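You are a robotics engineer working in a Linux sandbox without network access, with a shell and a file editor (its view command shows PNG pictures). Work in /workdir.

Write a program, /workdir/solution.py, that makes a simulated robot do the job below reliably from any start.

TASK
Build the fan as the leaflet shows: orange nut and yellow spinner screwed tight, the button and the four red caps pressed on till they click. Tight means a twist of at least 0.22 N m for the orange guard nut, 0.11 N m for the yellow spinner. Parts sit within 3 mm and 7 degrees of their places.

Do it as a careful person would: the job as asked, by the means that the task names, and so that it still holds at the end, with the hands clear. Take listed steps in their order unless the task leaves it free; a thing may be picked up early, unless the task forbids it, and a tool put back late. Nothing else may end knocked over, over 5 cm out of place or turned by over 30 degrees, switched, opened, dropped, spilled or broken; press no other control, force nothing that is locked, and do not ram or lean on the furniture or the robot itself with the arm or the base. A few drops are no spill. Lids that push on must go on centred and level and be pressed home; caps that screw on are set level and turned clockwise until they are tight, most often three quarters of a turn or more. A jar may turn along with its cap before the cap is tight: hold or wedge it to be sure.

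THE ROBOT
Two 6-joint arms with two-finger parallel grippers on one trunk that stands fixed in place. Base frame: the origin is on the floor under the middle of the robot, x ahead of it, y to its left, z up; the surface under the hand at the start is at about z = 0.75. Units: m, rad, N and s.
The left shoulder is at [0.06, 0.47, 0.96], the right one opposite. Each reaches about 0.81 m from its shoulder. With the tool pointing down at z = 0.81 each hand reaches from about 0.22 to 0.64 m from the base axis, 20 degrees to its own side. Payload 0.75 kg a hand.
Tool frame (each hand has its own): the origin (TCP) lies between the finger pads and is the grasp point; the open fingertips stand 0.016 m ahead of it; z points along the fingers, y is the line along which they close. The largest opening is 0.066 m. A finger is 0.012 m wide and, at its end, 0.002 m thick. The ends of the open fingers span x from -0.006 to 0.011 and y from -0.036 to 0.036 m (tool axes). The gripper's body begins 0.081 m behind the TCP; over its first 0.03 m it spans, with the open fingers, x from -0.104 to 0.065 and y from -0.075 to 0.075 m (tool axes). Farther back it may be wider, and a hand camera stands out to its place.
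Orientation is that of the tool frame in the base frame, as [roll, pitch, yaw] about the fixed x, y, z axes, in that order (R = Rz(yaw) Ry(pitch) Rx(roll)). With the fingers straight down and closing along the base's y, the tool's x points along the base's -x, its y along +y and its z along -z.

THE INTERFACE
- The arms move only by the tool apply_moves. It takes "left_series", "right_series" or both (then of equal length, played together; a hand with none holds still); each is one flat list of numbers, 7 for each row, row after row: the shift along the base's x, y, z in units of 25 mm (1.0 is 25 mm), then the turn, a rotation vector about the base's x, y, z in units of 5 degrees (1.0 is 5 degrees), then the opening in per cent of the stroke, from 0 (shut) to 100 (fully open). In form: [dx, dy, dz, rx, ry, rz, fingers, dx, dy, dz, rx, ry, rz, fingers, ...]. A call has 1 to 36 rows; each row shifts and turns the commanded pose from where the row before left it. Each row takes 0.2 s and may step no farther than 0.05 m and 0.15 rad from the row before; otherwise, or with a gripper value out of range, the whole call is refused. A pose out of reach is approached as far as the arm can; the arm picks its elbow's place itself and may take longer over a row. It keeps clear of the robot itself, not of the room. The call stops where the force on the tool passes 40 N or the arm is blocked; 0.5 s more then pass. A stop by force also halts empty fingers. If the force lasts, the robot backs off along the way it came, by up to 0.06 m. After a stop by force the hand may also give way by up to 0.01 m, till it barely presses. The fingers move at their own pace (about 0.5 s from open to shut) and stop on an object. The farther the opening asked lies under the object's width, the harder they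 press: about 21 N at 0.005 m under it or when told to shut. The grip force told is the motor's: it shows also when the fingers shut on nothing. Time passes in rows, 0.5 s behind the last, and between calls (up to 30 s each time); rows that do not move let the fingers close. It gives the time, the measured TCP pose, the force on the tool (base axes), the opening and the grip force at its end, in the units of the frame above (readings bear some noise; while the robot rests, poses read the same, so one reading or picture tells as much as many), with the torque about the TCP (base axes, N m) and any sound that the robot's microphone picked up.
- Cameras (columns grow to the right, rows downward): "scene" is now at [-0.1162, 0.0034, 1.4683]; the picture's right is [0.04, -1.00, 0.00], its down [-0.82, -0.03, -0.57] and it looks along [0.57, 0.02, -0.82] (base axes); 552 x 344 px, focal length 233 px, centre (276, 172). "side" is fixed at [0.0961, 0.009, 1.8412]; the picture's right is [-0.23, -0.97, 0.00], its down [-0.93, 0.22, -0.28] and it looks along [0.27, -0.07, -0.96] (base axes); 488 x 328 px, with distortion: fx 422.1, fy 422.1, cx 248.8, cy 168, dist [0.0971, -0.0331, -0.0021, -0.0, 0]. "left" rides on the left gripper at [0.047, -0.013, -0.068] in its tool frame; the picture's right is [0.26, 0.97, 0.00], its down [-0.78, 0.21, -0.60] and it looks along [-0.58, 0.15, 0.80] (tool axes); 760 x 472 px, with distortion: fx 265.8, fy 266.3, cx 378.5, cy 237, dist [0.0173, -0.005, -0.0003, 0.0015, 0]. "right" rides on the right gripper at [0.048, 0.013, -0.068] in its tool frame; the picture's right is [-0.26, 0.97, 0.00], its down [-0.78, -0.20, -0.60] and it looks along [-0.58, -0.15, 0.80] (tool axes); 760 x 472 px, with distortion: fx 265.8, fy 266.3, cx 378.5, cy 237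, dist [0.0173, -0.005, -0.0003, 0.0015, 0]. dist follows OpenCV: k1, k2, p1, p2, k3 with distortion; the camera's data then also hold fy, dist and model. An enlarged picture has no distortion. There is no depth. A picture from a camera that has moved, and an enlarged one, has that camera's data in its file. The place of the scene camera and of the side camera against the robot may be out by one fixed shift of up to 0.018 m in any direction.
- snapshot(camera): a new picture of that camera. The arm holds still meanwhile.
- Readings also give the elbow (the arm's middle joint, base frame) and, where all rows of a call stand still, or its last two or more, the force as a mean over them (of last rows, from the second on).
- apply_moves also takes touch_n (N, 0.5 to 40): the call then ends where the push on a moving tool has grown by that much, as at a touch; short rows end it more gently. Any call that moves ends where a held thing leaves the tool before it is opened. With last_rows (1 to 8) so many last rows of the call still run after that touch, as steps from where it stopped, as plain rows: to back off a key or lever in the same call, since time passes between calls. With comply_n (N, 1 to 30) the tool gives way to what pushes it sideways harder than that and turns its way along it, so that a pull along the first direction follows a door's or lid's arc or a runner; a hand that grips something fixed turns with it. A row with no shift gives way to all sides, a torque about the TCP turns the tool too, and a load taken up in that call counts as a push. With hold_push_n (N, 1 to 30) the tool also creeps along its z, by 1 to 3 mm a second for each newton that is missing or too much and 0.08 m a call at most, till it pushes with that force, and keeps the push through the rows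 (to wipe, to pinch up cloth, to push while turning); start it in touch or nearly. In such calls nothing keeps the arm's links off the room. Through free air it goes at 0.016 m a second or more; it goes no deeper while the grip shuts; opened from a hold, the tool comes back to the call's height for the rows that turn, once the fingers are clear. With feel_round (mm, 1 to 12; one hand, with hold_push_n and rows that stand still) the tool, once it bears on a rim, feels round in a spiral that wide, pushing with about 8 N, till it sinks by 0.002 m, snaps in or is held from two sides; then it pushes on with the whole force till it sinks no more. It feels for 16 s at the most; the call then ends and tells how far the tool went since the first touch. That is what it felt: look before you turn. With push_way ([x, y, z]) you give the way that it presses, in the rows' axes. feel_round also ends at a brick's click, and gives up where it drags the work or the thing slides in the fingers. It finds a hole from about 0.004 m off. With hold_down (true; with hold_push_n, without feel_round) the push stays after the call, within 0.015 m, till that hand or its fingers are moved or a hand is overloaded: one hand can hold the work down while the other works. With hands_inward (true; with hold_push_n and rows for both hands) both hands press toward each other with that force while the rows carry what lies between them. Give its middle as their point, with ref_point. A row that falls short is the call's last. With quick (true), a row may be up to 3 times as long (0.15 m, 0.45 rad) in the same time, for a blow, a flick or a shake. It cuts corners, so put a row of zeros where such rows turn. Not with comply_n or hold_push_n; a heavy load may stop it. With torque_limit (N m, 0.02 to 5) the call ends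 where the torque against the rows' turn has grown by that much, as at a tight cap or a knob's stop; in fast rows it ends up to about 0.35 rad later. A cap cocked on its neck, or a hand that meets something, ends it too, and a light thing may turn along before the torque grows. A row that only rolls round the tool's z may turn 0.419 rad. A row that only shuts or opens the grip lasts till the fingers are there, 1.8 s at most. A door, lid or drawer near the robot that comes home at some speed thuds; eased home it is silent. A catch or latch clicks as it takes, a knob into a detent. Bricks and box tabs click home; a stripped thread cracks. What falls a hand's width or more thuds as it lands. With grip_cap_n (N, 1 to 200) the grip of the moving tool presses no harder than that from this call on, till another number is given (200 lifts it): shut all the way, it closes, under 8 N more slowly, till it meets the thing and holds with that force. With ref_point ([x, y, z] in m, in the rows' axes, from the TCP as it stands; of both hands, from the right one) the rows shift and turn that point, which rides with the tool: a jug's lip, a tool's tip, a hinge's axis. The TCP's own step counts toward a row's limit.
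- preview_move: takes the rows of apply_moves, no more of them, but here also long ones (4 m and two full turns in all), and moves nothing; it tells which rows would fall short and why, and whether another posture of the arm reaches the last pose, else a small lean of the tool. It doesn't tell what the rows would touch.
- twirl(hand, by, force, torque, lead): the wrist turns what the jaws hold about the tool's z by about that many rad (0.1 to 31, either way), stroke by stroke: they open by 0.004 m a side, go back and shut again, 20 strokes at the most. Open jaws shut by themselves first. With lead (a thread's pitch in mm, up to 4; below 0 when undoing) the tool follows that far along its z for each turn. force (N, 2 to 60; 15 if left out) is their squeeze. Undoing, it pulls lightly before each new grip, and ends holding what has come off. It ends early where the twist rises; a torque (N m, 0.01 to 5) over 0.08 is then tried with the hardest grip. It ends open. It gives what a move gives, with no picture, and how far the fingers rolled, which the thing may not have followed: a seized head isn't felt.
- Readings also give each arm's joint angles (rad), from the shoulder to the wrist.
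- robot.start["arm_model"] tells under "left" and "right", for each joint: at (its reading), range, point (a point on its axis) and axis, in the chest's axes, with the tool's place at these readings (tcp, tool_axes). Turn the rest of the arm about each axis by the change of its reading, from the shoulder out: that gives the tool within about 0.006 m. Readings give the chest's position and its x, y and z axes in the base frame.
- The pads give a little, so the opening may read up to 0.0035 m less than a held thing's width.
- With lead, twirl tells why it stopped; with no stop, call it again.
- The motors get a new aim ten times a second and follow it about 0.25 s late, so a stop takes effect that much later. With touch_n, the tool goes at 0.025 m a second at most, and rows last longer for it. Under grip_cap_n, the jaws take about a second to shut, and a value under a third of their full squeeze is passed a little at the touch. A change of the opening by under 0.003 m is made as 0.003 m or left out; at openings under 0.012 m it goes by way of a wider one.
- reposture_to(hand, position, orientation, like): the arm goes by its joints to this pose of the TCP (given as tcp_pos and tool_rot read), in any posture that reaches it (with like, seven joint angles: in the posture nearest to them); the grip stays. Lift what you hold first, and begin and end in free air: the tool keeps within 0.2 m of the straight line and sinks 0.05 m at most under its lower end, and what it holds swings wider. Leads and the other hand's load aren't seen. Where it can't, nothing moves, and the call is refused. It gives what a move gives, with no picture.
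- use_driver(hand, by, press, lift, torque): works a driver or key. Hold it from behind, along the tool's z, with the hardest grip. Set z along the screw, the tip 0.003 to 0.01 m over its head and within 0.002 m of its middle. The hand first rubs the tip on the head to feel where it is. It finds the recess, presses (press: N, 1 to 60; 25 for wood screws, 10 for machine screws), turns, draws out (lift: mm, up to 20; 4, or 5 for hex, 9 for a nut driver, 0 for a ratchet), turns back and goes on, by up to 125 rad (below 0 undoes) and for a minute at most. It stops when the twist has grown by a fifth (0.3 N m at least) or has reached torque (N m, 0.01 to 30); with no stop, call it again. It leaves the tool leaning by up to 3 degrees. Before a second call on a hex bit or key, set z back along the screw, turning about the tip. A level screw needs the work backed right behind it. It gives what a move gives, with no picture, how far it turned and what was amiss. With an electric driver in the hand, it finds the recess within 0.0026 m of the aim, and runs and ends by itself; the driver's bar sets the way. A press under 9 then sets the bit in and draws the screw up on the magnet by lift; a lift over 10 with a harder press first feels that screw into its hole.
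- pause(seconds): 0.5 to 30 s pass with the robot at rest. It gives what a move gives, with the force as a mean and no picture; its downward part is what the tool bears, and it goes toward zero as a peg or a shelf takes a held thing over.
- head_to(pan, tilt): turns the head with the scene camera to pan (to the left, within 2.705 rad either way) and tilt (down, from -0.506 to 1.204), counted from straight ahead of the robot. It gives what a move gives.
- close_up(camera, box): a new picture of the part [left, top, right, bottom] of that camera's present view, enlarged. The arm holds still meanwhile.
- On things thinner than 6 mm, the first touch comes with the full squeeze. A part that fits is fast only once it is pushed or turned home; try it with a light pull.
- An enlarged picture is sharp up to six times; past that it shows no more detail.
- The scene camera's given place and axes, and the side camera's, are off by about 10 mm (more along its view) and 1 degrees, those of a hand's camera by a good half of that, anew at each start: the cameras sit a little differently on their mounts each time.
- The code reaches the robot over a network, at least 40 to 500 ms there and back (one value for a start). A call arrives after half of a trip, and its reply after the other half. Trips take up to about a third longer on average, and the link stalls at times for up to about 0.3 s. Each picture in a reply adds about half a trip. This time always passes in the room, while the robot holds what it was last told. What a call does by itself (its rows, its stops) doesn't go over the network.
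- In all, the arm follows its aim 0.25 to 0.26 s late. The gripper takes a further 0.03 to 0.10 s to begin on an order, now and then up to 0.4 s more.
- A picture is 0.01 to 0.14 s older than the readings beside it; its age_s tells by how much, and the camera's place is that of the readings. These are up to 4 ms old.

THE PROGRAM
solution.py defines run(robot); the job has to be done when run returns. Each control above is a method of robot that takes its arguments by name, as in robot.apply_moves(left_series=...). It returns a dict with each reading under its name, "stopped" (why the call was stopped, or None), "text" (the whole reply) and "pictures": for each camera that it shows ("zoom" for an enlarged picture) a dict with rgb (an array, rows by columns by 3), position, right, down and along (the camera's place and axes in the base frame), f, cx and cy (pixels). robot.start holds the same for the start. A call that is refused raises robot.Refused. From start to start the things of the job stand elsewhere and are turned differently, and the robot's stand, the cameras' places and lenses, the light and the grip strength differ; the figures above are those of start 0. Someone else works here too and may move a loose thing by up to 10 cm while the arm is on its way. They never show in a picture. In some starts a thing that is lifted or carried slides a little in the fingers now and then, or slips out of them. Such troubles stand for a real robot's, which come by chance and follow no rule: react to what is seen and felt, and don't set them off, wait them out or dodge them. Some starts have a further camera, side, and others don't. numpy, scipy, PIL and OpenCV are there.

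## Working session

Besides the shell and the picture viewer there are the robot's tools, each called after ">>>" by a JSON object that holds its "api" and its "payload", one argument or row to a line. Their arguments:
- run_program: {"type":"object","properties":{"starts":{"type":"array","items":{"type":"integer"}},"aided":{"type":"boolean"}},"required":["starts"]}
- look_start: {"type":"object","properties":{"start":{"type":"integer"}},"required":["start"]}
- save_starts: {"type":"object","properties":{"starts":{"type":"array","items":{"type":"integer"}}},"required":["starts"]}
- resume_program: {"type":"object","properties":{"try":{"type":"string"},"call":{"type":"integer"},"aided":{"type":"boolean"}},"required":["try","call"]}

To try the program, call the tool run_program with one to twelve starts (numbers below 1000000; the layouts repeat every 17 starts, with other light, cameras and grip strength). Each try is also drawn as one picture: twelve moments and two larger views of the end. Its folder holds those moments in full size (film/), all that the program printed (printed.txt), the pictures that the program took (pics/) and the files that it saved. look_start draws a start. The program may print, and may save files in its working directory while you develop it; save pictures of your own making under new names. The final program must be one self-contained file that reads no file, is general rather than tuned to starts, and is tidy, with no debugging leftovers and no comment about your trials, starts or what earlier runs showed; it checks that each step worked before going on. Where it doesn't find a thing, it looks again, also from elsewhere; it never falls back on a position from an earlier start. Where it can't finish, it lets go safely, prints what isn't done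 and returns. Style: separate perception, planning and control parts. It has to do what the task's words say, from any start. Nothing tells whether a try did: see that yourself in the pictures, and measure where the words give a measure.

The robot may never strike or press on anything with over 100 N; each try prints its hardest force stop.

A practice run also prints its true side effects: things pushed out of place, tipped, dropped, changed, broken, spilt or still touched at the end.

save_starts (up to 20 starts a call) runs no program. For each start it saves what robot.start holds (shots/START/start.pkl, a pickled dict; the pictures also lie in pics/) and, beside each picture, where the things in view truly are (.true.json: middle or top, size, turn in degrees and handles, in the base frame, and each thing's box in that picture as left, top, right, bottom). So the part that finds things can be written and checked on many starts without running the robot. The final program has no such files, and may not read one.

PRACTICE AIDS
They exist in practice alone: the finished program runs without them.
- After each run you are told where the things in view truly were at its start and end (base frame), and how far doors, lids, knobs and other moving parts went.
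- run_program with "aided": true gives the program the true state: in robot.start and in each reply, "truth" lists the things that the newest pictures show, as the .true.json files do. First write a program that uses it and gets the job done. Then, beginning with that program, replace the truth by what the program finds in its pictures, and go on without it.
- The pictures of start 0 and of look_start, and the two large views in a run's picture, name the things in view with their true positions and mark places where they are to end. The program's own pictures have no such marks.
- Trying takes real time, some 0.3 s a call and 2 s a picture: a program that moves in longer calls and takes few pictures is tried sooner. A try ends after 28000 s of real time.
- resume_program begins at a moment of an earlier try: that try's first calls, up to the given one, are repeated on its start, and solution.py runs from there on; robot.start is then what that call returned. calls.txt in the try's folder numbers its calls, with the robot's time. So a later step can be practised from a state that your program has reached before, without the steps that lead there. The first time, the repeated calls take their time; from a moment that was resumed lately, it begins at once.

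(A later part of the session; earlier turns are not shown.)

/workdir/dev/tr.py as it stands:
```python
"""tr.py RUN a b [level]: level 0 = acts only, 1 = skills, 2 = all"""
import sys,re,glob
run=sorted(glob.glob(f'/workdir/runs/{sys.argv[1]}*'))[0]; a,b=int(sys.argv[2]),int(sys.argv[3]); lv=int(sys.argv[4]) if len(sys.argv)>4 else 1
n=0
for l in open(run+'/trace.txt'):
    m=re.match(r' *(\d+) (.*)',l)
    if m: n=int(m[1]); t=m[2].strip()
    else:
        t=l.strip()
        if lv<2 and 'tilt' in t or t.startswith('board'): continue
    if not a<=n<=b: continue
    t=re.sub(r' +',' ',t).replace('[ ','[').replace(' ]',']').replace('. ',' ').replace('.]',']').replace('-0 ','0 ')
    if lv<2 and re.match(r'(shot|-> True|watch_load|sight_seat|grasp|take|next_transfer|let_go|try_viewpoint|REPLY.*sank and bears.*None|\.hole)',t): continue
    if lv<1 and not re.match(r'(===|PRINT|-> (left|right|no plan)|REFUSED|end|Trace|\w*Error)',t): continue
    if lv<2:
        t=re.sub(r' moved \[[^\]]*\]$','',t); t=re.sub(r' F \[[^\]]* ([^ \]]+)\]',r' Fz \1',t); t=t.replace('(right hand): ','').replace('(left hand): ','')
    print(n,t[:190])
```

```bash
cd /workdir; cat src/m_skills.py
```

```text
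# ======================================================================================
# Control: handling the parts
# ======================================================================================

SEATING_TURNS = np.array([0, 1, -1, 0, 2, -2]) * DEG     # how the front guard is turned from try to try
WOUND_BACK, STROKE = -2.75, 5.2     # the wrist's angle before a stroke of screwing, and the stroke
HARDEST_DRAG = 32                   # the force reading, joint friction included, at which a hold on the fan is given up
FREE_STROKES, MOST_STROKES = 7, 12   # a thread runs free for a little over six turns


@dataclass
class Load:
    """A part in a hand."""
    arm: Arm
    part: Part
    held: np.ndarray        # its pose in the tool frame
    plan: Transfer

    @property
    def kind(self):
        return self.part.kind

    @property
    def place(self):
        return self.arm.tool @ self.held

    @property
    def cloud(self):
        return apply(self.held, self.kind.cloud[::3])


class Hands(Crew):
    """The single actions of the job. Each one checks its result and raises a Setback if that is amiss."""
    load = None
    mislaid = None      # the step whose part has left the hand on its way to its seat
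    pending = None      # the step whose part is on its seat but has not yet been seen to be home
    strokes = 0         # how many strokes of screwing it has had
    tugs = 0            # how often the fan has been drawn along by a part that is screwed on
    fastened = 0        # 1 once that part has been pressed or screwed on, more if it needs nothing else for sure

    def find_fan(self, shot, load=(), world=None):
        if not locate_fan(shot, world or self.world, load):
            raise Setback("the fan is not where it was")

    def find_again(self, arm, part):
        """Measures a part from close by. Tells whether it lies as it was thought to."""
        world, before = self.world, part.place
        shot = self.look(arm, around(part.kind, part.place, 20 * MM))
        if part in world.fan:
            self.find_fan(shot)
        else:
            part.place = refind(shot, world, part)
            if part.place is None:
                world.forget(part)
                raise Setback(f"the {part.kind.name} is not where it was")
        part.inspected &= is_near(part.kind, part.place, before, 30 * DEG)
        return is_near(part.kind, part.place, before, 8 * DEG)

    def inspect(self, part):
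        """Looks closely at a small part that does not stand upright, to see how it rests and which end is which."""
        for _ in range(2):
            axis = part.place[:3, 2] if abs(part.place[2, 2]) < 0.5 else None
            if self.find_again(self.bring_eye_to(part, axis), part) or tilt_of(part.place) < 1:
                break
        part.inspected = True

    def grasp(self, plan):
        """Shuts a hand on a part. If the part turns out to lie otherwise, it only notes that and gives False."""
        arm, part = self.arms[plan.side], plan.part
        self.travel(arm, backed(part.place @ plan.hold, LOOK_BACK), GRIPS[part.kind].wide)
        if not self.find_again(arm, part):
            return False
        goal = part.place @ plan.hold
        if arm.approach(goal, way=goal[:3, 2]) > 3 * MM:
            raise Setback(f"the fingers did not get round the {part.kind.name}")
        if arm.resistance(goal[:3, 2]) > 8:
            arm.ease()
        arm.shut()
        if not arm.holds(part.kind):
            raise Setback(f"the fingers shut to {arm.opening / MM:.0f} mm on the {part.kind.name}")
        return True

    def take(self, plan):
        """Lifts a part and measures how it lies in the hand."""
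        if not self.grasp(plan):
            return False
        arm, part = self.arms[plan.side], plan.part
        held = inverse(arm.tool) @ part.place
        held = shifted(held, [0, inverse(plan.hold)[1, 3] - held[1, 3], 0])
        self.world.forget(part)
        self.load = Load(arm, part, held, plan)
        self.lift_clear()
        self.watch_load()
        return True

    def lift_clear(self):
        """Raises the part in the hand straight up, off the board or out of whatever it stands in."""
        load, arm, cloud = self.load, self.load.arm, self.world.cloud()
        around_it = cloud[np.linalg.norm(cloud[:, :2] - load.place[:2, 3], axis=1) < load.kind.radius + 3 * MM]
        height = max(45 * MM, around_it[:, 2].max(initial=0) + 12 * MM - load.place[2, 3])
        start = arm.tool
        arm.move(lifted(start, 15 * MM), 0.3)
        if arm.resistance(UP) > 9.5 and arm.miss(start)[2] > -5 * MM:
            self.mislaid = load.plan.step
            self.let_go(arm, GRIPS[load.kind].loose)
            raise Setback(f"the {load.kind.name} is stuck")
        arm.move(arm.chain.drawn_in(lifted(start, min(height, 90 * MM))))

    def watch_load(self, *subjects):
        """Checks that the part is still in the hand and measures how it lies there."""
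        load = self.load
        if not load.arm.holds(load.kind):
            raise Setback(f"the {load.kind.name} has slipped out of the fingers")
        shot = self.look(load.arm, np.vstack([around(load.kind, load.place, 8 * MM), *subjects]))
        held = held_pose(shot, load.kind, load.held, self.world.parts)
        if held is None:
            raise Setback(f"the {load.kind.name} does not show in the hand")
        load.held, load.part.place = held, shot.tool @ held
        return shot

    def carry(self, place):
        load = self.load
        self.travel(load.arm, load.arm.chain.drawn_in(place @ inverse(load.held)), load=load.cloud)

    def let_go(self, arm, opening):
        """Opens the fingers and draws them off the part."""
        with contextlib.suppress(Setback):
            arm.ease()
        arm.open_to(opening)
        self.load = None
        arm.move(backed(arm.tool, 20 * MM), 0.3)
        arm.move(arm.chain.drawn_in(backed(arm.tool, LOOK_BACK - 20 * MM)))

    def set_down(self, spot, hold):
        """Leaves the part in the hand at a spot on the board."""
        load = self.load
        arm, part = load.arm, load.part
        self.travel(arm, arm.chain.drawn_in(lifted(spot @ hold, 35 * MM)), load=load.cloud)
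        self.watch_load()
        goal = plan_lowering(arm.chain, self.world, load.kind, spot, hold, load.held)
        arm.approach(lifted(goal, 4 * MM), load.held[:3, 3])
        arm.push(2)
        part.place = settled(part.kind, load.place)
        self.let_go(arm, max(GRIPS[part.kind].wide, plan_release(self.world, part, arm.tool)))
        self.world.loose.append(part)
        self.find_again(arm, part)

    def drag(self, plan):
        """Draws the fan along the board, taking some of its weight so that its feet slide."""
        before = plan.part.place
        if not self.grasp(plan):
            return
        for step, part in self.world.fitted.items():
            if part is plan.part:       # a part that has served as a handle is tightened again
                self.expect(step)
                self.strokes, self.tugs = FREE_STROKES, self.tugs + 1
        arm = self.arms[plan.side]
        start = arm.tool
        goal = plan.spot @ inverse(before) @ start
        try:
            for _ in range(7):
                if arm.miss(start)[2] > -4 * MM:
                    arm.nudge(np.r_[7 * MM * UP, 0, 0, 0])
            for tool in waypoints(start, goal, int(length(arm.miss(goal)) / (15 * MM)) + 3)[1:] + [goal]:
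                step = difference(lifted(tool, 4 * MM * (arm.resistance(UP) < 10)), arm.tool)
                arm.nudge(step * min(1, 25 * MM / length(step[:3])))
                if not arm.holds(plan.part.kind):
                    raise Setback("the fan has slipped out of the fingers")
                if length(arm.reading("ft_force")) > HARDEST_DRAG:
                    arm.chain.failed.append(arm.tool)
                    break
        finally:
            motion = difference(arm.tool, start) * [1, 1, 0, 0, 0, 1]
            self.world.move_fan(nudged(plan.part.place, motion) @ inverse(plan.part.place))
        self.let_go(arm, GRIPS[plan.part.kind].wide)
        self.find_fan(self.look(arm))

    def sight_seat(self, step):
        """Measures the part in the hand, in pictures that also show its seat."""
        return self.watch_load(around(CAP, lifted(self.world.seat(step), max(0.0, step.entry - CAP.height))))

    def choose_turn(self, step):
        turn = plan_seating(self.load.arm.chain, self.world, step, self.load.held)
        if turn is None:
            raise Setback(f"the {step.kind.name} cannot be brought to its seat as it lies in the hand")
        return turn

    def hand_at_seat(self, step, turn):
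        return self.world.seat(step) @ turn @ inverse(self.load.held)

    def look_at_seat(self, step, turn):
        """Measures the part in the hand and its seat together. Gives the hand's pose for the part's home."""
        shot = self.sight_seat(step)
        if step.kind in SMALL:
            locate_fan(shot, self.world, [self.load.part])
        elif step.kind is not FRONT:    # from close by it hides the rear guard
            track_fan(shot, self.world, 4 * MM, [self.load.part])
        return self.hand_at_seat(step, turn)

    def insert(self, step, turn):
        """Lowers the part in the hand onto its seat. Tells whether it has gone on."""
        arm, point, clicks = self.load.arm, self.load.held[:3, 3], self.link.clicks
        arm.approach(lifted(self.hand_at_seat(step, turn), step.entry + HOVER), point)
        goal, point = self.look_at_seat(step, turn), self.load.held[:3, 3]
        if angle_between(goal[:3, 2], arm.tool[:3, 2]) > 2.5 * DEG:
            arm.move(lifted(goal, step.entry + HOVER + 5 * MM), 0.3)
        arm.creep(lifted(goal, step.entry + 2 * MM), point, onward=True)
        if step.kind is REAR:
            if arm.creep(lifted(goal, -1.5 * MM), point, press=7 * MM) < 6 * MM:
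                arm.shuffle(self.world.foot.place)
        elif step.kind is PROPELLER:
            arm.push(step.push, 3.0)
            if -arm.miss(goal, point)[2] > step.entry / 2:
                arm.feel_in(step.push)
        else:
            arm.feel_in(step.push)
        if self.link.clicks > clicks:
            return True
        arm.ease()
        if step.kind in SMALL:
            goal, point = self.look_at_seat(step, turn), self.load.held[:3, 3]
        miss = arm.miss(goal, point)
        return -miss[2] < (step.entry + step.rest) / 2 and length(miss[:2]) < (3 * MM if step.kind in SMALL else 8 * MM)

    def press(self, arm, step, clicks):
        """Pushes down ever harder until there are more clicks than this."""
        for extra in (2, 6):
            if self.link.clicks == clicks:
                arm.push(step.push + extra, 2.4)

    def bring_home(self, step):
        """Puts the part in the hand on its seat, clicks it on if it clicks, and lets go."""
        load, world = self.load, self.world
        arm, clicks = load.arm, self.link.clicks
        self.carry(lifted(world.seat(step) @ self.choose_turn(step), step.over + FIRST_LOOK))
        if not locate_fan(self.sight_seat(step), world, [load.part]) and step.kind is not FRONT:
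            arm.chain.failed.append(arm.tool)
            raise Setback("the fan is not where it was")
        turn = self.choose_turn(step)
        for twist in turns_about_z(SEATING_TURNS if step.kind is FRONT else np.zeros(3)):
            self.carry(lifted(world.seat(step) @ turn, step.over + FIRST_LOOK))
            before = load.held
            if self.insert(step, turn @ twist):
                break
            if step.kind in SMALL and not is_near(step.kind, load.held, before, 10 * DEG):
                raise Setback(f"the {step.kind.name} has tipped in the fingers")
            self.lift_clear()
        else:
            arm.chain.failed.append(arm.tool)
            raise Setback(f"the {step.kind.name} does not go onto its seat")
        if step.clicks:
            self.press(arm, step, clicks)
        load.part.place = load.place if step.kind is PROPELLER else load.place @ inverse(turn)
        opening = plan_release(world, load.part, arm.tool)
        world.fit(load.part, step)
        self.expect(step, step.clicks and self.link.clicks > clicks)
        self.let_go(arm, opening)

    def expect(self, step, clicked=False):
        """Notes that a step's part is to be looked at on its seat."""
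        self.pending, self.strokes, self.fastened = step, 0, 2 * (clicked or not step.rest)

    def error_on_seat(self, arm, step):
        """Measures a fitted part. Gives its pose in the frame of its home, or None if it does not show there."""
        part, below = self.world.fitted[step], self.world.up_to(step)
        shot, before = self.look(arm, around(step.kind, part.place, 15 * MM)), below.foot.place
        if not locate_fan(shot, below, [part]):
            return None
        part.place = below.foot.place @ inverse(before) @ part.place
        place = seated_pose(shot, below, step, part.place)
        part.place = part.place if place is None else place
        return None if place is None else inverse(below.seat(step)) @ place

    def height_on_seat(self, step):
        """How high over its home a fitted part sits; None if it is off its seat, and then it counts as loose again."""
        part, seen = self.world.fitted[step], False
        for eye in (self.eye_on, self.bring_eye_to):
            error = self.error_on_seat(eye(part), step)
            seen |= error is not None
            if error is not None and (is_seated(step, error) or self.fastened and step.rest):
                if step.kind is REAR:
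                    self.world.centre_under_guard()
                return error[2, 3]
        self.world.loose += [part] * seen
        del self.world.fitted[step]
        return None

    def centre_over(self, arm, step, earlier=None):
        """Brings the open fingers down around a part on the shaft, with the wrist wound back. Gives that pose.

        The strokes draw the fan under the hand, so the hand keeps towards an earlier pose lest the fan wander.
        """
        goal = screwing_pose(arm.chain, step, self.world.foot.place, WOUND_BACK)
        self.travel(arm, arm.chain.drawn_in(lifted(goal, SCREW_LOOK)), GRIPS[step.kind].wide)
        self.find_fan(self.look(arm, around(step.kind, self.world.fitted[step].place, 15 * MM)))
        goal = screwing_pose(arm.chain, step, self.world.foot.place, WOUND_BACK)
        if earlier is not None:
            back = (earlier - goal)[:3, 3] * [1, 1, 0]
            goal = shifted(goal, back * 3 * MM / max(3 * MM, length(back)))
        if arm.approach(goal) > 3 * MM:
            raise Setback(f"the fingers did not get round the {step.kind.name}")
        arm.ease()
        return goal

    def tighten(self, arm, step, idle):
        """One stroke in small steps, given the twist that the wrist shows when idle. Tells whether the part is tight.

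        The readings are noisy, so medians count. A slightly lower twist that lasts will do, as the fingers may slip.
        """
        twists, free = [0.0] * 16, False
        while arm.angles[5] < WOUND_BACK + STROKE:
            arm.roll(0.15 if free else 0.03)
            twists.append(arm.twist - idle)
            free = max(twists[-2:]) < 0.08
            if np.median(twists[-3:]) > step.twist or np.median(twists[-16:]) > 0.82 * step.twist:
                return True
        return False

    def screw_on(self, step):
        """Runs a part down its thread in quick strokes, and then tightens it."""
        place = self.world.foot.place
        arm = min(self.arms.values(), key=lambda arm: (screwing_cost(arm.chain, step, place),
                                                       length(place[:3, 3] - arm.chain.shoulder)))
        goal, idles = self.centre_over(arm, step), []
        for _ in range(MOST_STROKES):
            arm.roll(0.15)
            idles.append(arm.twist)
            arm.shut()
            if not arm.holds(step.kind):
                raise Setback(f"the fingers shut to {arm.opening / MM:.0f} mm on the {step.kind.name}")
            self.strokes += 1
            if self.strokes <= FREE_STROKES:
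                if not arm.spin(STROKE, 0.6 * step.twist):
                    self.strokes = FREE_STROKES
                    arm.ease()
            elif self.tighten(arm, step, np.median(idles)):
                self.fastened += 1
                return self.let_go(arm, GRIPS[step.kind].wide)
            arm.open_to(GRIPS[step.kind].wide)
            arm.roll(WOUND_BACK - arm.angles[5])
            miss = arm.miss(goal)
            if length(miss[:2]) > 3.5 * MM or abs(miss[2]) > 2.5 * MM:
                goal = self.centre_over(arm, step, goal)
        raise Setback(f"the {step.kind.name} does not come tight")

    def push_on(self, step):
        """Presses a part on with the shut fingertips."""
        part, clicks = self.world.fitted[step], self.link.clicks
        plan = plan_push(self.chains, self.world, step)
        if not plan.part:
            raise Setback(f"the top of the {step.kind.name} cannot be reached")
        arm = self.arms[plan.side]
        self.travel(arm, arm.chain.drawn_in(lifted(self.world.seat(step) @ plan.hold, 30 * MM)), GRIPS[step.kind].wide)
        self.find_fan(self.look(arm, around(step.kind, part.place)))
        goal = self.world.seat(step) @ plan.hold
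        arm.shut()
        arm.approach(lifted(goal, step.rest + 2 * MM))
        self.press(arm, step, clicks)
        self.fastened += 1 + (self.link.clicks > clicks)
        arm.move(arm.chain.drawn_in(lifted(arm.tool, 30 * MM)))
        arm.open_to(GRIPS[step.kind].wide)
```

```bash
cd /workdir; cat src/f_track.py src/f_unseated.py
```

```text
# ======================================================================================
# Perception: finding the parts and the fan
# ======================================================================================

LEAST_SCORE = {FOOT: 0.35, REAR: 0.2, FRONT: 0.13, GUARDS: 0.13, PROPELLER: 0.45, NUT: 0.22, SPINNER: 0.35,
               BUTTON: 0.25, CAP: 0.35}
LEAST_SHARE = 0.4
LEVEL = np.array([0.4, 0.4, 5]) * DEG       # how far a part that stands on the board may be turned from a guess


def lying_pose(kind):
    """A part on its side over the origin, its top towards x."""
    return pose([-kind.height / 2, 0, kind.radius], rot_y(np.pi / 2))


def middle_of(kind, place):
    return apply(place, kind.height / 2 * UP)


def is_near(kind, place, other, turn):
    """Whether two poses of a part are the same, but for the errors of measuring and for this much of a turn."""
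    turned = length(difference(place, other)[3:]) if kind.period else angle_between(place[:3, 2], other[:3, 2])
    return length(middle_of(kind, place) - middle_of(kind, other)) < 10 * MM and turned < turn


def settled(kind, place):
    """Where a part ends up on the board once it is let go at a pose just over it."""
    if tilt_of(place) < 1:
        return lifted(righted(place), BOARD_TOP - place[2, 3])
    return pose(np.r_[middle_of(kind, place)[:2], BOARD_TOP], rot_z(heading(place[:3, 2]))) @ lying_pose(kind)


def end_for_end(kind, place):
    return place @ pose(kind.height * UP, rot_y(np.pi))


def stances(kind, point, world):
    """The ways in which a small part may rest over a point, likeliest first, as (pose, doubt of the turn) pairs."""
    beyond, doubt = world.beyond_board(point), 6 * MM
    if beyond < doubt:
        yield pose(np.r_[point[:2], BOARD_TOP]), LEVEL * [1, 1, 0.01]
    if beyond > kind.radius - doubt:
        yield pose(np.r_[point[:2], TABLE_TOP]), LEVEL * [1, 1, 0.01]
    if -doubt < beyond < kind.radius + doubt:
        outwards = unit([world.beyond_board(point + 1e-3 * axis) - beyond for axis in np.eye(3)])
        slope = np.arcsin((BOARD_TOP - TABLE_TOP) / (1.4 * kind.radius))
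        leaning = pose(rotation=rot(np.cross(UP, outwards) * slope))
        middle = np.r_[point[:2], TABLE_TOP + kind.radius * np.sin(slope) + kind.height / 2 * np.cos(slope)]
        yield shifted(leaning, middle - middle_of(kind, leaning)), np.array([10, 10, 0.05]) * DEG
    for yaw in np.arange(12) * 30 * DEG:
        yield pose(np.r_[point[:2], world.floor(point)], rot_z(yaw)) @ lying_pose(kind), np.array([2, 2, 15]) * DEG


def settle_small(shot, kind, point, world, others):
    """Fits a small part that was seen over a point, whichever way it rests."""
    best = None
    for rank, (guess, turn) in enumerate(stances(kind, point, world)):
        fit = measure(shot, kind, guess, others, np.array([5, 5, 1]) * MM, turn, 5 * MM)
        fit.share -= 0.04 * (tilt_of(guess) > 1)
        if best is None or fit.share > best.share + 0.02:
            best = fit
        if best.share > 0.93 and rank == 0:
            break
    return best


def hole_contrast(shot, place, height):
    """How much the middle of one end of a knob stands out from the ring around it. A bright one may be a gleam."""
    rings = [np.c_[circle(radius, 16), np.full(16, height)] for radius in (1 * MM, 2.2 * MM, 5 * MM, 6 * MM)]
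    rgb = shot.colours(apply(place, np.array(rings)))[0]
    darker = np.log(np.median(rgb[2:].sum(-1)) + 20) - np.log(rgb[:2].sum(-1) + 20)
    return float(np.maximum(darker, -0.4 * darker).mean())


def right_way_round(shot, kind, place):
    """Turns a knob's pose end for end if the end that faces the camera shows that it is the other one."""
    facing_share = unit(shot.camera[:3, 3] - middle_of(kind, place)) @ place[:3, 2]
    if kind is NUT or abs(facing_share) < 0.3:
        return place
    top_shows = facing_share > 0
    holed = hole_contrast(shot, place, kind.height * top_shows) > 0.2
    return end_for_end(kind, place) if holed == top_shows else place


def fit_candidate(shot, kind, place, world, others):
    """Fits a part at a place that a search has turned up."""
    if kind in SMALL:
        return settle_small(shot, kind, place[:3, 3], world, others)
    astride = world.beyond_board(place[:3, 3]) > -kind.radius and kind is not FOOT
    shift, turn = np.array([5, 5, 3 if astride else 1]) * MM, 4 * DEG if astride else LEVEL
    return measure(shot, kind, place, others, shift, turn, 7 * MM)


def refit(shot, world, part):
    """The best fit for a loose part that should be near its known place; None if nothing like it shows there."""
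    kind, others = part.kind, world.without(part).parts
    point = middle_of(kind, part.place)
    floor = np.r_[point[:2], world.floor(point)]
    yaws = heading(part.place[:3, 0]) + np.arange(-3, 4) * 4 * DEG if kind.period else None
    found = [place for score, place in search(shot, kind, floor, (0.025, 0.025), yaws) if score > LEAST_SCORE[kind]]
    if kind in SMALL:
        found = sorted(found, key=lambda place: length(place[:2, 3] - point[:2])) + [pose(floor)]
    fits = [fit_candidate(shot, kind, place, world, others) for place in found[:1] if not world.is_astray(part)]
    if not fits or fits[0].share < 0.9:
        fits.append(measure(shot, kind, part.place, others, 4 * MM, 5 * DEG, 6 * MM))
        fits[-1].share -= 0.05
    best = max(fits, key=lambda fit: fit.share)
    return best if best.share > LEAST_SHARE + 0.15 * (kind in SMALL) else None


def refind(shot, world, part):
    """The present pose of a loose part, turned like its known one where it looks the same; None if it is gone."""
    fit, kind = refit(shot, world, part), part.kind
    if fit is None or kind not in SMALL:
        return fit and fit.place
    place = fit.place if fit.place[:3, 2] @ part.place[:3, 2] > -0.7 else end_for_end(kind, fit.place)
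    if not part.inspected or not is_near(kind, place, part.place, 30 * DEG):
        place = right_way_round(shot, kind, place)
    return pose(place[:3, 3], rot_between(part.place[:3, 2], place[:3, 2]) @ part.place[:3, :3])


def still_there(shot, world, part):
    fit = measure(shot, part.kind, part.place, world.without(part).parts, 1.5 * MM, 1 * DEG, 4 * MM)
    return fit.share > (0.7 if part.kind in SMALL else 0.35 if part.kind is FRONT else 0.5)


def accounted_for(shot, kind, place, parts):
    """Whether what was found at a place lies within one of these parts, or in line with one as the camera sees it."""
    eye, point = shot.camera[:3, 3], middle_of(kind, place)
    for part in parts:
        middle = middle_of(part.kind, part.place)
        if part.kind is not FOOT and length(middle - point) < 0.7 * max(part.kind.radius, kind.radius) + 6 * MM:
            return True
        aside = length(np.cross(middle - eye, unit(point - eye)))
        if part.kind.paint == kind.paint and aside < part.kind.radius + 5 * MM:
            return True
    ray = apply(inverse(shot.camera), point)
    return bool(first_hits(ray[None] / ray[2], shot.bodies(parts))[0][0] < ray[2]) and kind in SMALL


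def missing_kinds(world):
    return [kind for kind in (REAR, PROPELLER, FRONT, NUT, SPINNER, CAP, BUTTON)
            for _ in range(sum(s.kind is kind for s in world.steps_left) - sum(p.kind is kind for p in world.loose))]


def is_other_guard(shot, world, kind, fit):
    """Whether a fit of one guard is rather a view of the other one."""
    other = {REAR: FRONT, FRONT: REAR}.get(kind)
    rival = other and refit(shot, world, Part(other, settled(other, fit.place)))
    return bool(rival) and rival.share > fit.share + 0.05


def find_missing(shot, world, kinds, least=0.5):
    """Adds to the world whichever of its missing parts of these kinds the shot shows."""
    for kind in kinds:
        for score, place in search(shot, kind, world.board[:3, 3], BOARD_HALF + [0.07, 0.14]):
            if kind not in missing_kinds(world) or score < LEAST_SCORE[kind]:
                break
            if not accounted_for(shot, kind, place, world.parts):
                fit = fit_candidate(shot, kind, place, world, world.parts)
                if fit.share > (0.3 if kind is FRONT else least) and not is_other_guard(shot, world, kind, fit):
                    world.loose.append(Part(kind, fit.place))


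def as_one(parts):
    """Parts as one kind, in the frame of the first."""
    frame = inverse(parts[0].place)
    return Kind("group", joined(*((part.kind.mesh, frame @ part.place) for part in parts)), parts[0].kind.paint)


def track_fan(shot, world, within, load=(), least=LEAST_SHARE):
    """Brings the fan's pose up to date, which may be this far off. Tells whether the fan was found."""
    anchor = world.on_fan(REAR) or world.foot
    kind = GUARDS if world.on_fan(FRONT) else anchor.kind
    others = [part for part in (*world.parts, *load) if part is not anchor and (kind, part.kind) != (GUARDS, FRONT)]
    guess = righted(anchor.place)
    guess[2, 3] = BOARD_TOP + (anchor.kind is REAR) * STEPS[1].home[2, 3]
    shift, turn, reach = np.array([3, 3, 1]) * MM, LEVEL, 3 * MM
    if within > 5 * MM:
        turns = min(kind.period / 2, 25 * within if kind is FOOT else 12 * within)
        yaws = heading(guess[:3, 0]) + np.arange(-turns, turns, 0.06)
        found = search(shot, kind, guess[:3, 3], (within, within), yaws)
        if not found or found[0][0] < 0.5 * LEAST_SCORE[kind]:
            return False
        guess, reach = found[0][1], 6 * MM
        moved = guess @ inverse(anchor.place)
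        others = [Part(part.kind, moved @ part.place) if part in world.fan else part for part in others]
    elif any(part.kind in (REAR, FRONT) for part in load):
        shift, turn, reach, least = np.array([1, 1, 0.7]) * MM, 0.5 * DEG, 2 * MM, 0.25
    shape = as_one([anchor, world.on_fan(FRONT)]) if kind is GUARDS else kind
    fit = measure(shot, shape, guess, others, shift, turn, reach)
    yaw = rear_turn(shot, fit.place, [*world.loose, *load]) if anchor.kind is REAR else 0
    if abs(yaw) > 1 * DEG:
        turned = fit.place @ pose(rotation=rot_z(yaw))
        caps = [part for part in world.fan if part.kind is CAP]
        others = [Part(CAP, turned @ inverse(guess) @ part.place) if part in caps else part for part in others]
        fit = max(fit, measure(shot, shape, turned, others, shift, turn, reach), key=lambda fit: fit.share)
    if fit.share < least or fit.share * fit.count < 16:
        return False
    world.move_fan(fit.place @ inverse(anchor.place))
    return True


def locate_fan(shot, world, load=()):
    """Tracks the fan in ever wider bounds, in case it has been moved. Failing that, a poorer match in place will do."""
    return (any(track_fan(shot, world, within, load) for within in (4 * MM, 25 * MM, 125 * MM))
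            or track_fan(shot, world, 4 * MM, load, 0.8 * LEAST_SHARE))


def seated_pose(shot, world, step, known):
    """The pose of a part that was last known to be about on its seat; None if it does not show there."""
    seat, play, best = world.seat(step), 0.6 if step.kind in SMALL else 2, None
    over = inverse(seat) @ known
    yaws = heading(over[:3, 0]) + np.arange(0, 90 if step.kind is PROPELLER else 1, 6) * DEG
    shift, turn = np.array([play, play, 4]) * MM, np.array([2, 2, 3]) * DEG
    tries = [(seat @ pose(over[2, 3] * UP, rot_z(yaw)), 1, 0) for yaw in yaws]
    for guess, scale, handicap in tries + [(known, 1, 0.1), (known, 2.5, 0.15)] * (step.kind not in SMALL):
        fit = measure(shot, step.kind, guess, world.parts, scale * shift, scale * turn, scale * 4 * MM)
        best = fit if best is None or fit.share > best.share + handicap else best
        if best.share > 0.8:
            break
    return best.place if best.share > LEAST_SHARE else None


def is_seated(step, error):
    """Whether a part with this pose in the frame of its home is on its seat, though perhaps not yet fastened."""
    tilt, turn = (7 * DEG, np.inf) if step.kind in SMALL or step.kind is PROPELLER else (2.2 * DEG, 4 * DEG)
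    return (length(error[:2, 3]) < 3.5 * MM and error[2, 3] < step.rest + 3.5 * MM and tilt_of(error) < tilt
            and abs(heading(error[:3, 0])) < turn)


def held_pose(shot, kind, held, others):
    """A held part's pose in the tool frame; None if it does not show. It may have drooped, slid or tipped there."""
    shift, turn = np.array([3, 0.4, 3]) * MM, np.array([1, 5, 2]) * DEG
    if kind is REAR:
        shift, turn = np.array([5, 2, 8]) * MM, np.array([6, 6, 3]) * DEG
    if kind in SMALL:
        moved = [pose(PAD, rot_y(angle)) @ pose(-PAD) @ held for angle in (-20 * DEG, 20 * DEG)]
    else:
        moved = [inverse(shot.tool) @ lifted(shot.tool @ held, -depth) for depth in (6 * MM, 12 * MM)]
    best = None
    for guess, scale, handicap in [(held, 1, 0), (held, 3, 0.03)] + [(guess, 1.5, 0.1) for guess in moved]:
        cover = spread(scale * shift, scale * turn, shot.tool[:3, :3])
        fit = measure_with(shot, kind, shot.tool @ guess, others, cover, scale * 4 * MM)
        best = fit if best is None or fit.share > best.share + handicap else best
        if best.share > 0.85:
            break
    return inverse(shot.tool) @ best.place if best.share > LEAST_SHARE else None

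# ======================================================================================
# Perception: finding a part that has fallen onto something
# ======================================================================================

VOXEL = 5 * MM


def paint_votes(shot, paint, points, parts):
    """How much each of an array of points shows a paint that these known parts do not account for."""
    view, flat = shot.views[0], points.reshape(-1, points.shape[-2], 3)
    known = np.zeros(view.rgb.shape[:2], np.uint8)
    for part in parts:
        mesh = part.kind.mesh
        quads = apply(inverse(shot.camera) @ part.place, mesh.points)[mesh.faces[mesh.paints == paint]]
        for quad in view.project(quads[quads[..., 2].min(1) > 0.02]):
            cv2.fillConvexPoly(known, np.round(quad).astype(np.int32), 1)
    pixels = view.project(apply(inverse(shot.camera), flat)).astype(np.float32)
    known = cv2.remap(cv2.dilate(known, np.ones((3, 3))), pixels, None, cv2.INTER_NEAREST)
    rgb, seen = shot.colours(flat)
    return (likeness(rgb, paint) * seen * (known == 0)).reshape(points.shape[:-1])


def attitudes(kind, steepest, spacing):
    """Rotations, about evenly spaced, that lean a part by up to an angle."""
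    leans = [level(way) * lean for lean in np.arange(0, steepest + 1e-6, spacing)
             for way in np.linspace(0, 2 * np.pi, max(1, round(2 * np.pi * np.sin(lean) / spacing)), endpoint=False)]
    return [rot(lean) @ rot_z(yaw) for lean in leans for yaw in np.arange(0, kind.period or 0.1, 15 * DEG)]


def stray_guesses(shots, world, kind):
    """Rough poses for a part at the place over the board where the shots agree best on its paint."""
    layer = level_grid(np.r_[world.board[:2, 3], TABLE_TOP], BOARD_HALF + 0.1, VOXEL)
    points = layer + np.arange(56)[:, None, None, None] * VOXEL * UP
    votes = np.maximum(sum(paint_votes(shot, kind.paint, points, world.parts) for shot in shots) - 1.5, 0)
    votes *= apply(inverse(world.board), layer)[..., 0] < BOARD_HALF[0] + 0.03
    peak = np.unravel_index(np.argmax(ndimage.gaussian_filter(votes, 0.6 * kind.radius / VOXEL)), votes.shape)
    if kind in SMALL:
        return [pose(points[peak] - kind.height / 2 * turn[:, 2], turn) for turn in attitudes(kind, 90 * DEG, 30 * DEG)]
    span = int(1.7 * kind.radius / VOXEL)
    window = (slice(None), *(slice(max(0, k - span), k + span) for k in peak[1:]))
    votes, points = votes[window].astype(np.float32), points[window]
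    spectrum, cloud, found = fft.rfftn(votes), cloud_of(kind.mesh), []
    for rotation in attitudes(kind, 60 * DEG, 12 * DEG):
        shape = np.zeros_like(votes)
        np.add.at(shape, tuple(np.round(cloud @ rotation.T / VOXEL).astype(int).T[::-1]), 1)
        scores = fft.irfftn(spectrum * fft.rfftn(shape).conj(), votes.shape)
        found.append((scores.max(), pose(points[np.unravel_index(np.argmax(scores), scores.shape)], rotation)))
    return [place for _, place in sorted(found, key=lambda pair: -pair[0])[:8]]


def find_stray(shots, world, kind):
    """The pose of a part that lies on top of something; None unless several shots bear it out."""
    best, best_share = None, 0.35 if kind is FRONT else 0.5
    for place in stray_guesses(shots, world, kind):
        cover, fits = spread(5 * MM, 15 * DEG), []
        for reach, shot in itertools.product((8 * MM, 3 * MM), shots):
            fits.append(measure_with(shot, kind, place, world.parts, cover, reach))
            if fits[-1].count > 20:
                place, cover = fits[-1].place, fits[-1].cover + spread(1.5 * MM, 2 * DEG)
        shares = sorted(fit.share for fit in fits[len(shots):] if fit.count > 20)
        if len(shares) > 1 and np.mean(shares[-3:]) > best_share:
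            best, best_share = place, np.mean(shares[-3:])
    return best
```

```bash
cd /workdir; cat src/l_crew.py
```

```text
# ======================================================================================
# Control: looking about
# ======================================================================================

HEAD_TILT = 0.96
PARKED = {"left": pose([0.28, 0.5, 1.04], facing(0)), "right": pose([0.28, -0.5, 1.04], facing(0))}
# Views of a landmark: the hand's heading against the arm's, its lean, how far short it stops, and its height.
FOOT_VIEWS = [(0, 0, 0.12, 0.99), (1.3, 0, 0.12, 0.99), (-1.3, 0, 0.12, 0.99), (0, 0.5, 0.14, 0.98)]
GUARD_VIEWS = [(0, 0.4, 0.18, 0.92), (1.3, 0, 0.1, 0.92), (2.5, 0, 0.1, 0.92), (-1.3, 0, 0.1, 0.92),
               (-2.5, 0, 0.1, 0.92)]
FAN_VIEWS = [(0, 0.1, 0.03, 1.03), (1.3, 0.1, 0.03, 1.03), (-1.3, 0.1, 0.03, 1.03)]
SWEEP_VIEWS = [(0, 0.25, 0.14, 1.0), (1.2, 0.1, 0.1, 1.0), (-1.2, 0.1, 0.1, 1.0)]


def viewpoint(chain, point, turn, tilt, short, height):
    yaw = heading(point - chain.shoulder) + turn
    return chain.drawn_in(pose(np.r_[(point - short * level(yaw))[:2], height], facing(yaw, tilt)), 15 * MM)


def around(kind, place, margin=12 * MM):
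    """Points that frame a part in a picture."""
    outline = circle(kind.radius + margin, 8)
    return apply(place, np.vstack([np.c_[outline, np.full(8, z)] for z in (-margin, kind.height + margin)]))


class Crew:
    """The arms and cameras, and what they have found out about the work place."""

    def __init__(self, robot):
        self.link = Link(robot)
        self.arms = {side: Arm(self.link, side) for side in PARKED}
        self.chains = {side: arm.chain for side, arm in self.arms.items()}
        self.scene = self.world = None

    def shoot(self, camera, lens, subjects=(), opening=None):
        """A wide view, and an enlarged one of each set of points."""
        shot = lens.shot([View(self.link.call("snapshot", camera=camera)["pictures"][camera], lens.gains)], opening)
        for points in subjects:
            box = shot.views[0].box_around(apply(inverse(shot.camera), points))
            if box[2] - box[0] < 0.8 * shot.views[0].size[0]:
                picture = self.link.call("close_up", camera=camera, box=box)["pictures"]["zoom"]
                shot.views.append(View(picture, lens.gains))
        return shot

    def look(self, arm, *subjects):
        return self.shoot(arm.side, arm.lens, subjects, arm.opening)

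    def overview(self, board):
        """The whole board as the head sees it, enlarged in three tiles."""
        tile = np.array(list(itertools.product((-0.2, 0.25), (-0.19, 0.19), (0, 0.06))))
        return self.shoot("scene", self.scene, [apply(board, tile + [0, y, 0]) for y in (0.33, -0.33, 0)])

    def travel(self, arm, target, opening=None, load=None):
        """Takes a hand through free air, while the other one keeps out of the way."""
        for other in self.arms.values():
            if other is not arm and target is not PARKED[arm.side]:
                self.park(other)
        path = plan_route(arm.chain, arm.angles, target, Obstacles(self.world), max(arm.opening, opening or 0), load,
                          1.0 if load is None else 0.7)
        if path is None:
            arm.chain.failed.append(target)
            raise Setback(f"the {arm.side} hand finds no free way")
        arm.fingers = arm.fingers if opening is None else opening
        arm.follow(path)
        arm.learn_aim()

    def park(self, arm):
        if length(arm.miss(PARKED[arm.side])) > 50 * MM:
            self.travel(arm, PARKED[arm.side])

    def try_viewpoint(self, arm, target):
        """Takes an open hand to a viewpoint, if that can be reached safely."""
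        if not np.isfinite(arm.chain.strain(target)):
            return False
        if Obstacles(self.world).room(arm.chain, target, FULL_OPENING) < 20 * MM:
            return False
        self.travel(arm, target, FULL_OPENING)
        return True

    def bring_eye_to(self, part, axis=None):
        """Takes a hand to where its camera has a part before it from close by, and gives that arm."""
        side, tool = plan_viewpoint(self.chains, self.world, part, axis)
        if side is None:
            raise Setback(f"no hand can be brought to have a close look at the {part.kind.name}")
        self.travel(self.arms[side], tool, FULL_OPENING)
        return self.arms[side]

    def eye_on(self, part):
        """An arm whose camera has a part before it from close by; one is taken there if need be."""
        for arm in self.arms.values():
            ahead = apply(inverse(arm.tool @ arm.lens.mount), middle_of(part.kind, part.place))
            if length(ahead) < 0.24 and angle_between(ahead, UP) < 50 * DEG:
                return arm
        return self.bring_eye_to(part)

    def begin(self):
        """Clears the head's view, finds the board and the large parts and learns the errors of cameras and joints."""
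        for arm in self.arms.values():
            arm.learn_aim()
            arm.fingers = FULL_OPENING
            arm.follow(arc(arm.chain, arm.angles, PARKED[arm.side], 1.0))
        for tilt in (HEAD_TILT, HEAD_TILT - 0.1, HEAD_TILT + 0.1):
            shot = self.first_look(tilt)
            if self.world:
                break
        else:
            raise Setback("the board or the fan's foot is nowhere to be seen")
        world = self.world
        sightings = [sight_landmark(self.scene, shot, part, world.without(part).loose, 6 * MM) for part in world.parts]
        for arm in self.arms.values():
            self.calibrate_arm(arm, sightings)
        world.loose = [part for part in world.loose if not world.is_astray(part)]

    def first_look(self, tilt):
        self.link.call("head_to", pan=0.0, tilt=tilt)
        wide = View(self.link.call("snapshot", camera="scene")["pictures"]["scene"])
        self.scene = Lens(wide.told)
        self.scene.gains = white_balance(self.scene.shot([wide]), WORK_PLACE, (0.08, 0.25))
        shot = self.shoot("scene", self.scene)
        board = find_board(shot)
        if board is not None:
            shot = self.overview(board)
            feet = search(shot, FOOT, board[:3, 3], BOARD_HALF)
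            if feet and feet[0][0] > LEAST_SCORE[FOOT]:
                self.world = World(board, Part(FOOT, feet[0][1]), [])
                find_missing(shot, self.world, (REAR, PROPELLER, FRONT), 0.3)
        return shot

    def calibrate_arm(self, arm, sightings):
        """Looks at the large parts from several postures, and at the fingers."""
        world, lens = self.world, arm.lens
        lenses = [self.scene] + [other.lens for other in self.arms.values()]
        guard = min(world.loose or [world.foot],
                    key=lambda part: length(part.place[:3, 3] - arm.chain.shoulder) + (part.kind is PROPELLER))
        views = [(world.foot, view) for view in FOOT_VIEWS] + [(guard, view) for view in GUARD_VIEWS]
        fingers = marks = 0
        for landmark, view in views:
            if not self.try_viewpoint(arm, viewpoint(arm.chain, landmark.place[:3, 3], *view)):
                continue
            if not marks:
                gains = white_balance(self.look(arm), world.board[:3, 3], BOARD_HALF - 0.04, world.parts)
                lens.gains = lens.gains * gains
            shot, within = self.look(arm), 80 * MM if marks < 2 else 10 * MM if marks < 4 else 5 * MM
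            found = [sight_fingers(lens, shot.views[0], arm.opening, fingers < 2)]
            found += [sight_landmark(lens, shot, part, [other for other in world.parts if other is not part], within)
                      for part in world.parts]
            fingers, marks = fingers + bool(found[0]), marks + any(found[1:])
            sightings += found
            calibrate(lenses, [sighting for sighting in sightings if sighting])
        arm.open_to(30 * MM)
        tips = self.look(arm, apply(arm.tool, level_grid(np.zeros(3), (0.03, 0.03), 0.03).reshape(-1, 3)))
        sightings.append(sight_fingers(lens, tips.views[-1], arm.opening, False))
        calibrate(lenses, [sighting for sighting in sightings if sighting])
        if marks < 3 or not fingers:
            raise Setback(f"the {arm.side} hand's camera does not show the parts and the fingers well enough")

    def survey(self):
        """Finds the board, the fan and the loose parts afresh, from the head and from the hands. Gives the shots."""
        world = self.world
        for arm in self.arms.values():
            self.park(arm)
        shot = self.overview(world.board)
        board = find_board(shot)
        world.board = world.board if board is None else board
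        world.loose = [part for part in world.loose if still_there(shot, world, part)]
        fan_found = track_fan(shot, world, 4 * MM) or track_fan(shot, world, 130 * MM)
        if fan_found and world.fan[-1].kind is REAR:        # no nut holds it on its key yet
            track_fan(shot, world.up_to(STEPS[1]), 130 * MM, world.fan[-1:])
        find_missing(shot, world, dict.fromkeys(missing_kinds(world)))
        shots = [shot]
        for view, y in itertools.product(SWEEP_VIEWS, (-0.3, -0.1, 0.1, 0.3)):
            if fan_found and not missing_kinds(world):
                break
            arm = self.arms["left" if y > 0 else "right"]
            if self.try_viewpoint(arm, viewpoint(arm.chain, apply(world.board, [0, y, 0]), *view)):
                shots.append(self.look(arm))
                fan_found = fan_found or track_fan(shots[-1], world, 130 * MM)
                find_missing(shots[-1], world, dict.fromkeys(missing_kinds(world)))
        if not fan_found:
            raise Setback("the fan is nowhere to be seen")
        return shots

    def seek_strays(self, shots):
        """Looks down at the fan from all round, and adds the missing parts that lie on top of something."""
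        world = self.world
        for arm, view in itertools.product(self.arms.values(), FAN_VIEWS):
            if self.try_viewpoint(arm, viewpoint(arm.chain, world.foot.place[:3, 3], *view)):
                shots.append(self.look(arm))
        for kind in dict.fromkeys(missing_kinds(world)):
            place = find_stray(shots, world, kind)
            if place is not None:
                world.loose.append(Part(kind, place))
```

```bash
cd /workdir; cat runs/073_start83/printed.txt | head -40; python dev/tr.py 073_start83 85 135 1
```

```text
112 Setback: the button is not on its seat.
138 Setback: the button is not where it was.
158 Setback: the button is not where it was.
178 Setback: the button is not where it was.
195 Setback: the button is not where it was.
215 Setback: the button is not where it was.
235 Setback: the button is not where it was.
261 Setback: the button is not where it was.
halted
calls 261 cpu 142 wall 994
85 insert button [0 0 0]
89 creep left -0.2 miss [1 0.2 0.2] turn [0.1 0.2 0.2] Fz 1.2
91  1.00/252 button [389.4 64 799.6] tilt 0.8 yaw -94.8 err [4.5 3.1 1.1] tilt 0
91 -> held [8.2 0.1 16.7] [-15.2 0.6 -55.2] o 20.7
91 ->
91  0.77/221 foot [489.7 63.5 758.6] tilt 0.4 yaw -180.0 err [4.3 1.9 1.5] tilt 0
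96 creep left -0.7 miss [-0.2 0.8 0.7] turn [0.8 -0.4 -0.1] Fz 2.1
97 push 14 0.4 {'feel_round': 4.0} moved [0.7 2.8 -8.2 0.9 -0.4 0] Fz 1.7 ['[0.0003, 0.0021, -0.0061]']
100  0.97/269 button [389.6 63 783.5] tilt 21.0 yaw -92.7 err [5.3 3.5 -0.5] tilt 22
100 -> held [10.8 -0.1 14.5] [-34.3 1.5 -45.9] o 20.7
100 ->
100  0.78/230 foot [489.9 63.7 757.6] tilt 0.3 yaw -179.8 err [4.9 2.5 0.7] tilt 0
101 push 16 2.4 {} moved [3.8 5.8 -2.3 1.7 -1.2 0.1] Fz 16.1 []
102 push 20 2.4 {} moved [2.2 3.4 0 1 -0.6 -0.1] Fz 20.9 []
106 === act 1 cpu 105 wall 707
106 height_on_seat button
108  0.76/299 foot [489.7 63.5 758] tilt 0.5 yaw 179.9 err [4.3 0.9 0.9] tilt 0
108  0.23/88 button [390.2 66 787.9] tilt 2.6 yaw -179.2 err [-0.5 -3.7 4.4] tilt 35
112  0.73/300 foot [490 63.6 758.5] tilt 0.3 yaw 180.0 err [4.8 2.1 1.5] tilt 0
112  0.46/87 button [393.2 65.6 769.2] tilt 8.7 yaw -174.9 err [3.1 -3.5 -14.4] tilt 35
112 PRINT Setback: the button is not on its seat.
112 recover
112 === act 2 cpu 106 wall 716
112 survey
117  0.80/712 rear guard [503 408.3 756.5] tilt 0.2 yaw 86.3 err [3.1 3.4 -1.1] tilt 0 yaw 176.0
117  0.94/657 propeller [373.6 217.8 756.9] tilt 0.2 yaw -1.8 err [3.7 2.8 -0.1] tilt 0
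117  0.61/494 front guard [534.9 -255.8 757.9] tilt 0.2 yaw 13.8 err [4.9 2.3 0.9] tilt 0 yaw 14.0
117  0.88/141 nut [574.1 -90.4 756.3] tilt 1.6 yaw -0.1 err [5.3 2.6 -0.7] tilt 0
117  0.95/97 spinner [363.2 -54.9 757.4] tilt 0.4 yaw -0.3 err [4.2 2.1 -0.1] tilt 0
117  0.95/40 cap [336.4 -344.2 757.3] tilt 0.2 yaw -0.0 err [0.4 4.8 7.3] tilt 0
117  1.00/69 cap [381.9 -195.1 757.3] tilt 0.2 yaw -0.0 err [4.9 1.9 0.3] tilt 0
117  1.00/40 cap [381.2 -279.4 757.2] tilt 0.2 yaw -0.0 err [5.2 1.5 0.2] tilt 0
117  1.00/40 cap [295.7 80.4 757.2] tilt 0.6 yaw -0.0 err [3.7 2.3 0.2] tilt 0
117  0.42/8 button [394.4 68.8 770.5] tilt 9.0 yaw -174.9 err [4.4 -0.3 -13.1] tilt 35
117  0.87/304 foot [490.3 63.4 756.3] tilt 0.2 yaw 180.0 err [5.2 1.1 -0.7] tilt 0
117 .s 0.25/14 button [467.7 332.6 768.3] tilt 90.0 yaw 101.4 err [73.5 270.5 -23.7] tilt 35
119 .s 0.22/10 button [328.7 153.8 768.2] tilt 90.6 yaw 2.7 err [-70.7 85.2 -23.9] tilt 35
121 .s 0.24/9 button [323.1 159.3 767.9] tilt 90.2 yaw -160.2 err [-60.1 92.6 -24.1] tilt 35
126 .s 0.44/13 button [461.5 126 768] tilt 89.0 yaw 8.7 err [78.7 57.9 -23.8] tilt 35
126 .s 0.10/2 button [486.6 210.8 768.2] tilt 90.0 yaw -39.3 err [88.7 135.9 -23.8] tilt 35
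129 .s 0.41/9 button [339.2 150.4 768.5] tilt 89.9 yaw 77.4 err [-47.8 87.9 -23.5] tilt 35
129 .s 0.34/14 button [258.2 -241.5 761.2] tilt 91.0 yaw 54.0 err [-137.7 -318.5 -30.9] tilt 35
129 .s 0.27/5 button [594.5 -158.3 768.1] tilt 89.6 yaw 100.1 err [201.1 -220.2 -23.8] tilt 35
131 .s 0.35/7 button [340.5 166.5 757.2] tilt 0.0 yaw -0.0 err [-50.5 96.5 -26.3] tilt 35
134 .s 0.23/6 button [564.1 325.5 767.8] tilt 89.9 yaw 110.4 err [170.2 263.5 -24.2] tilt 35
134 .s 0.67/12 button [681.4 -31.3 761.5] tilt 90.4 yaw -104.6 err [292.5 -93.1 -30.6] tilt 35
134 ->
```

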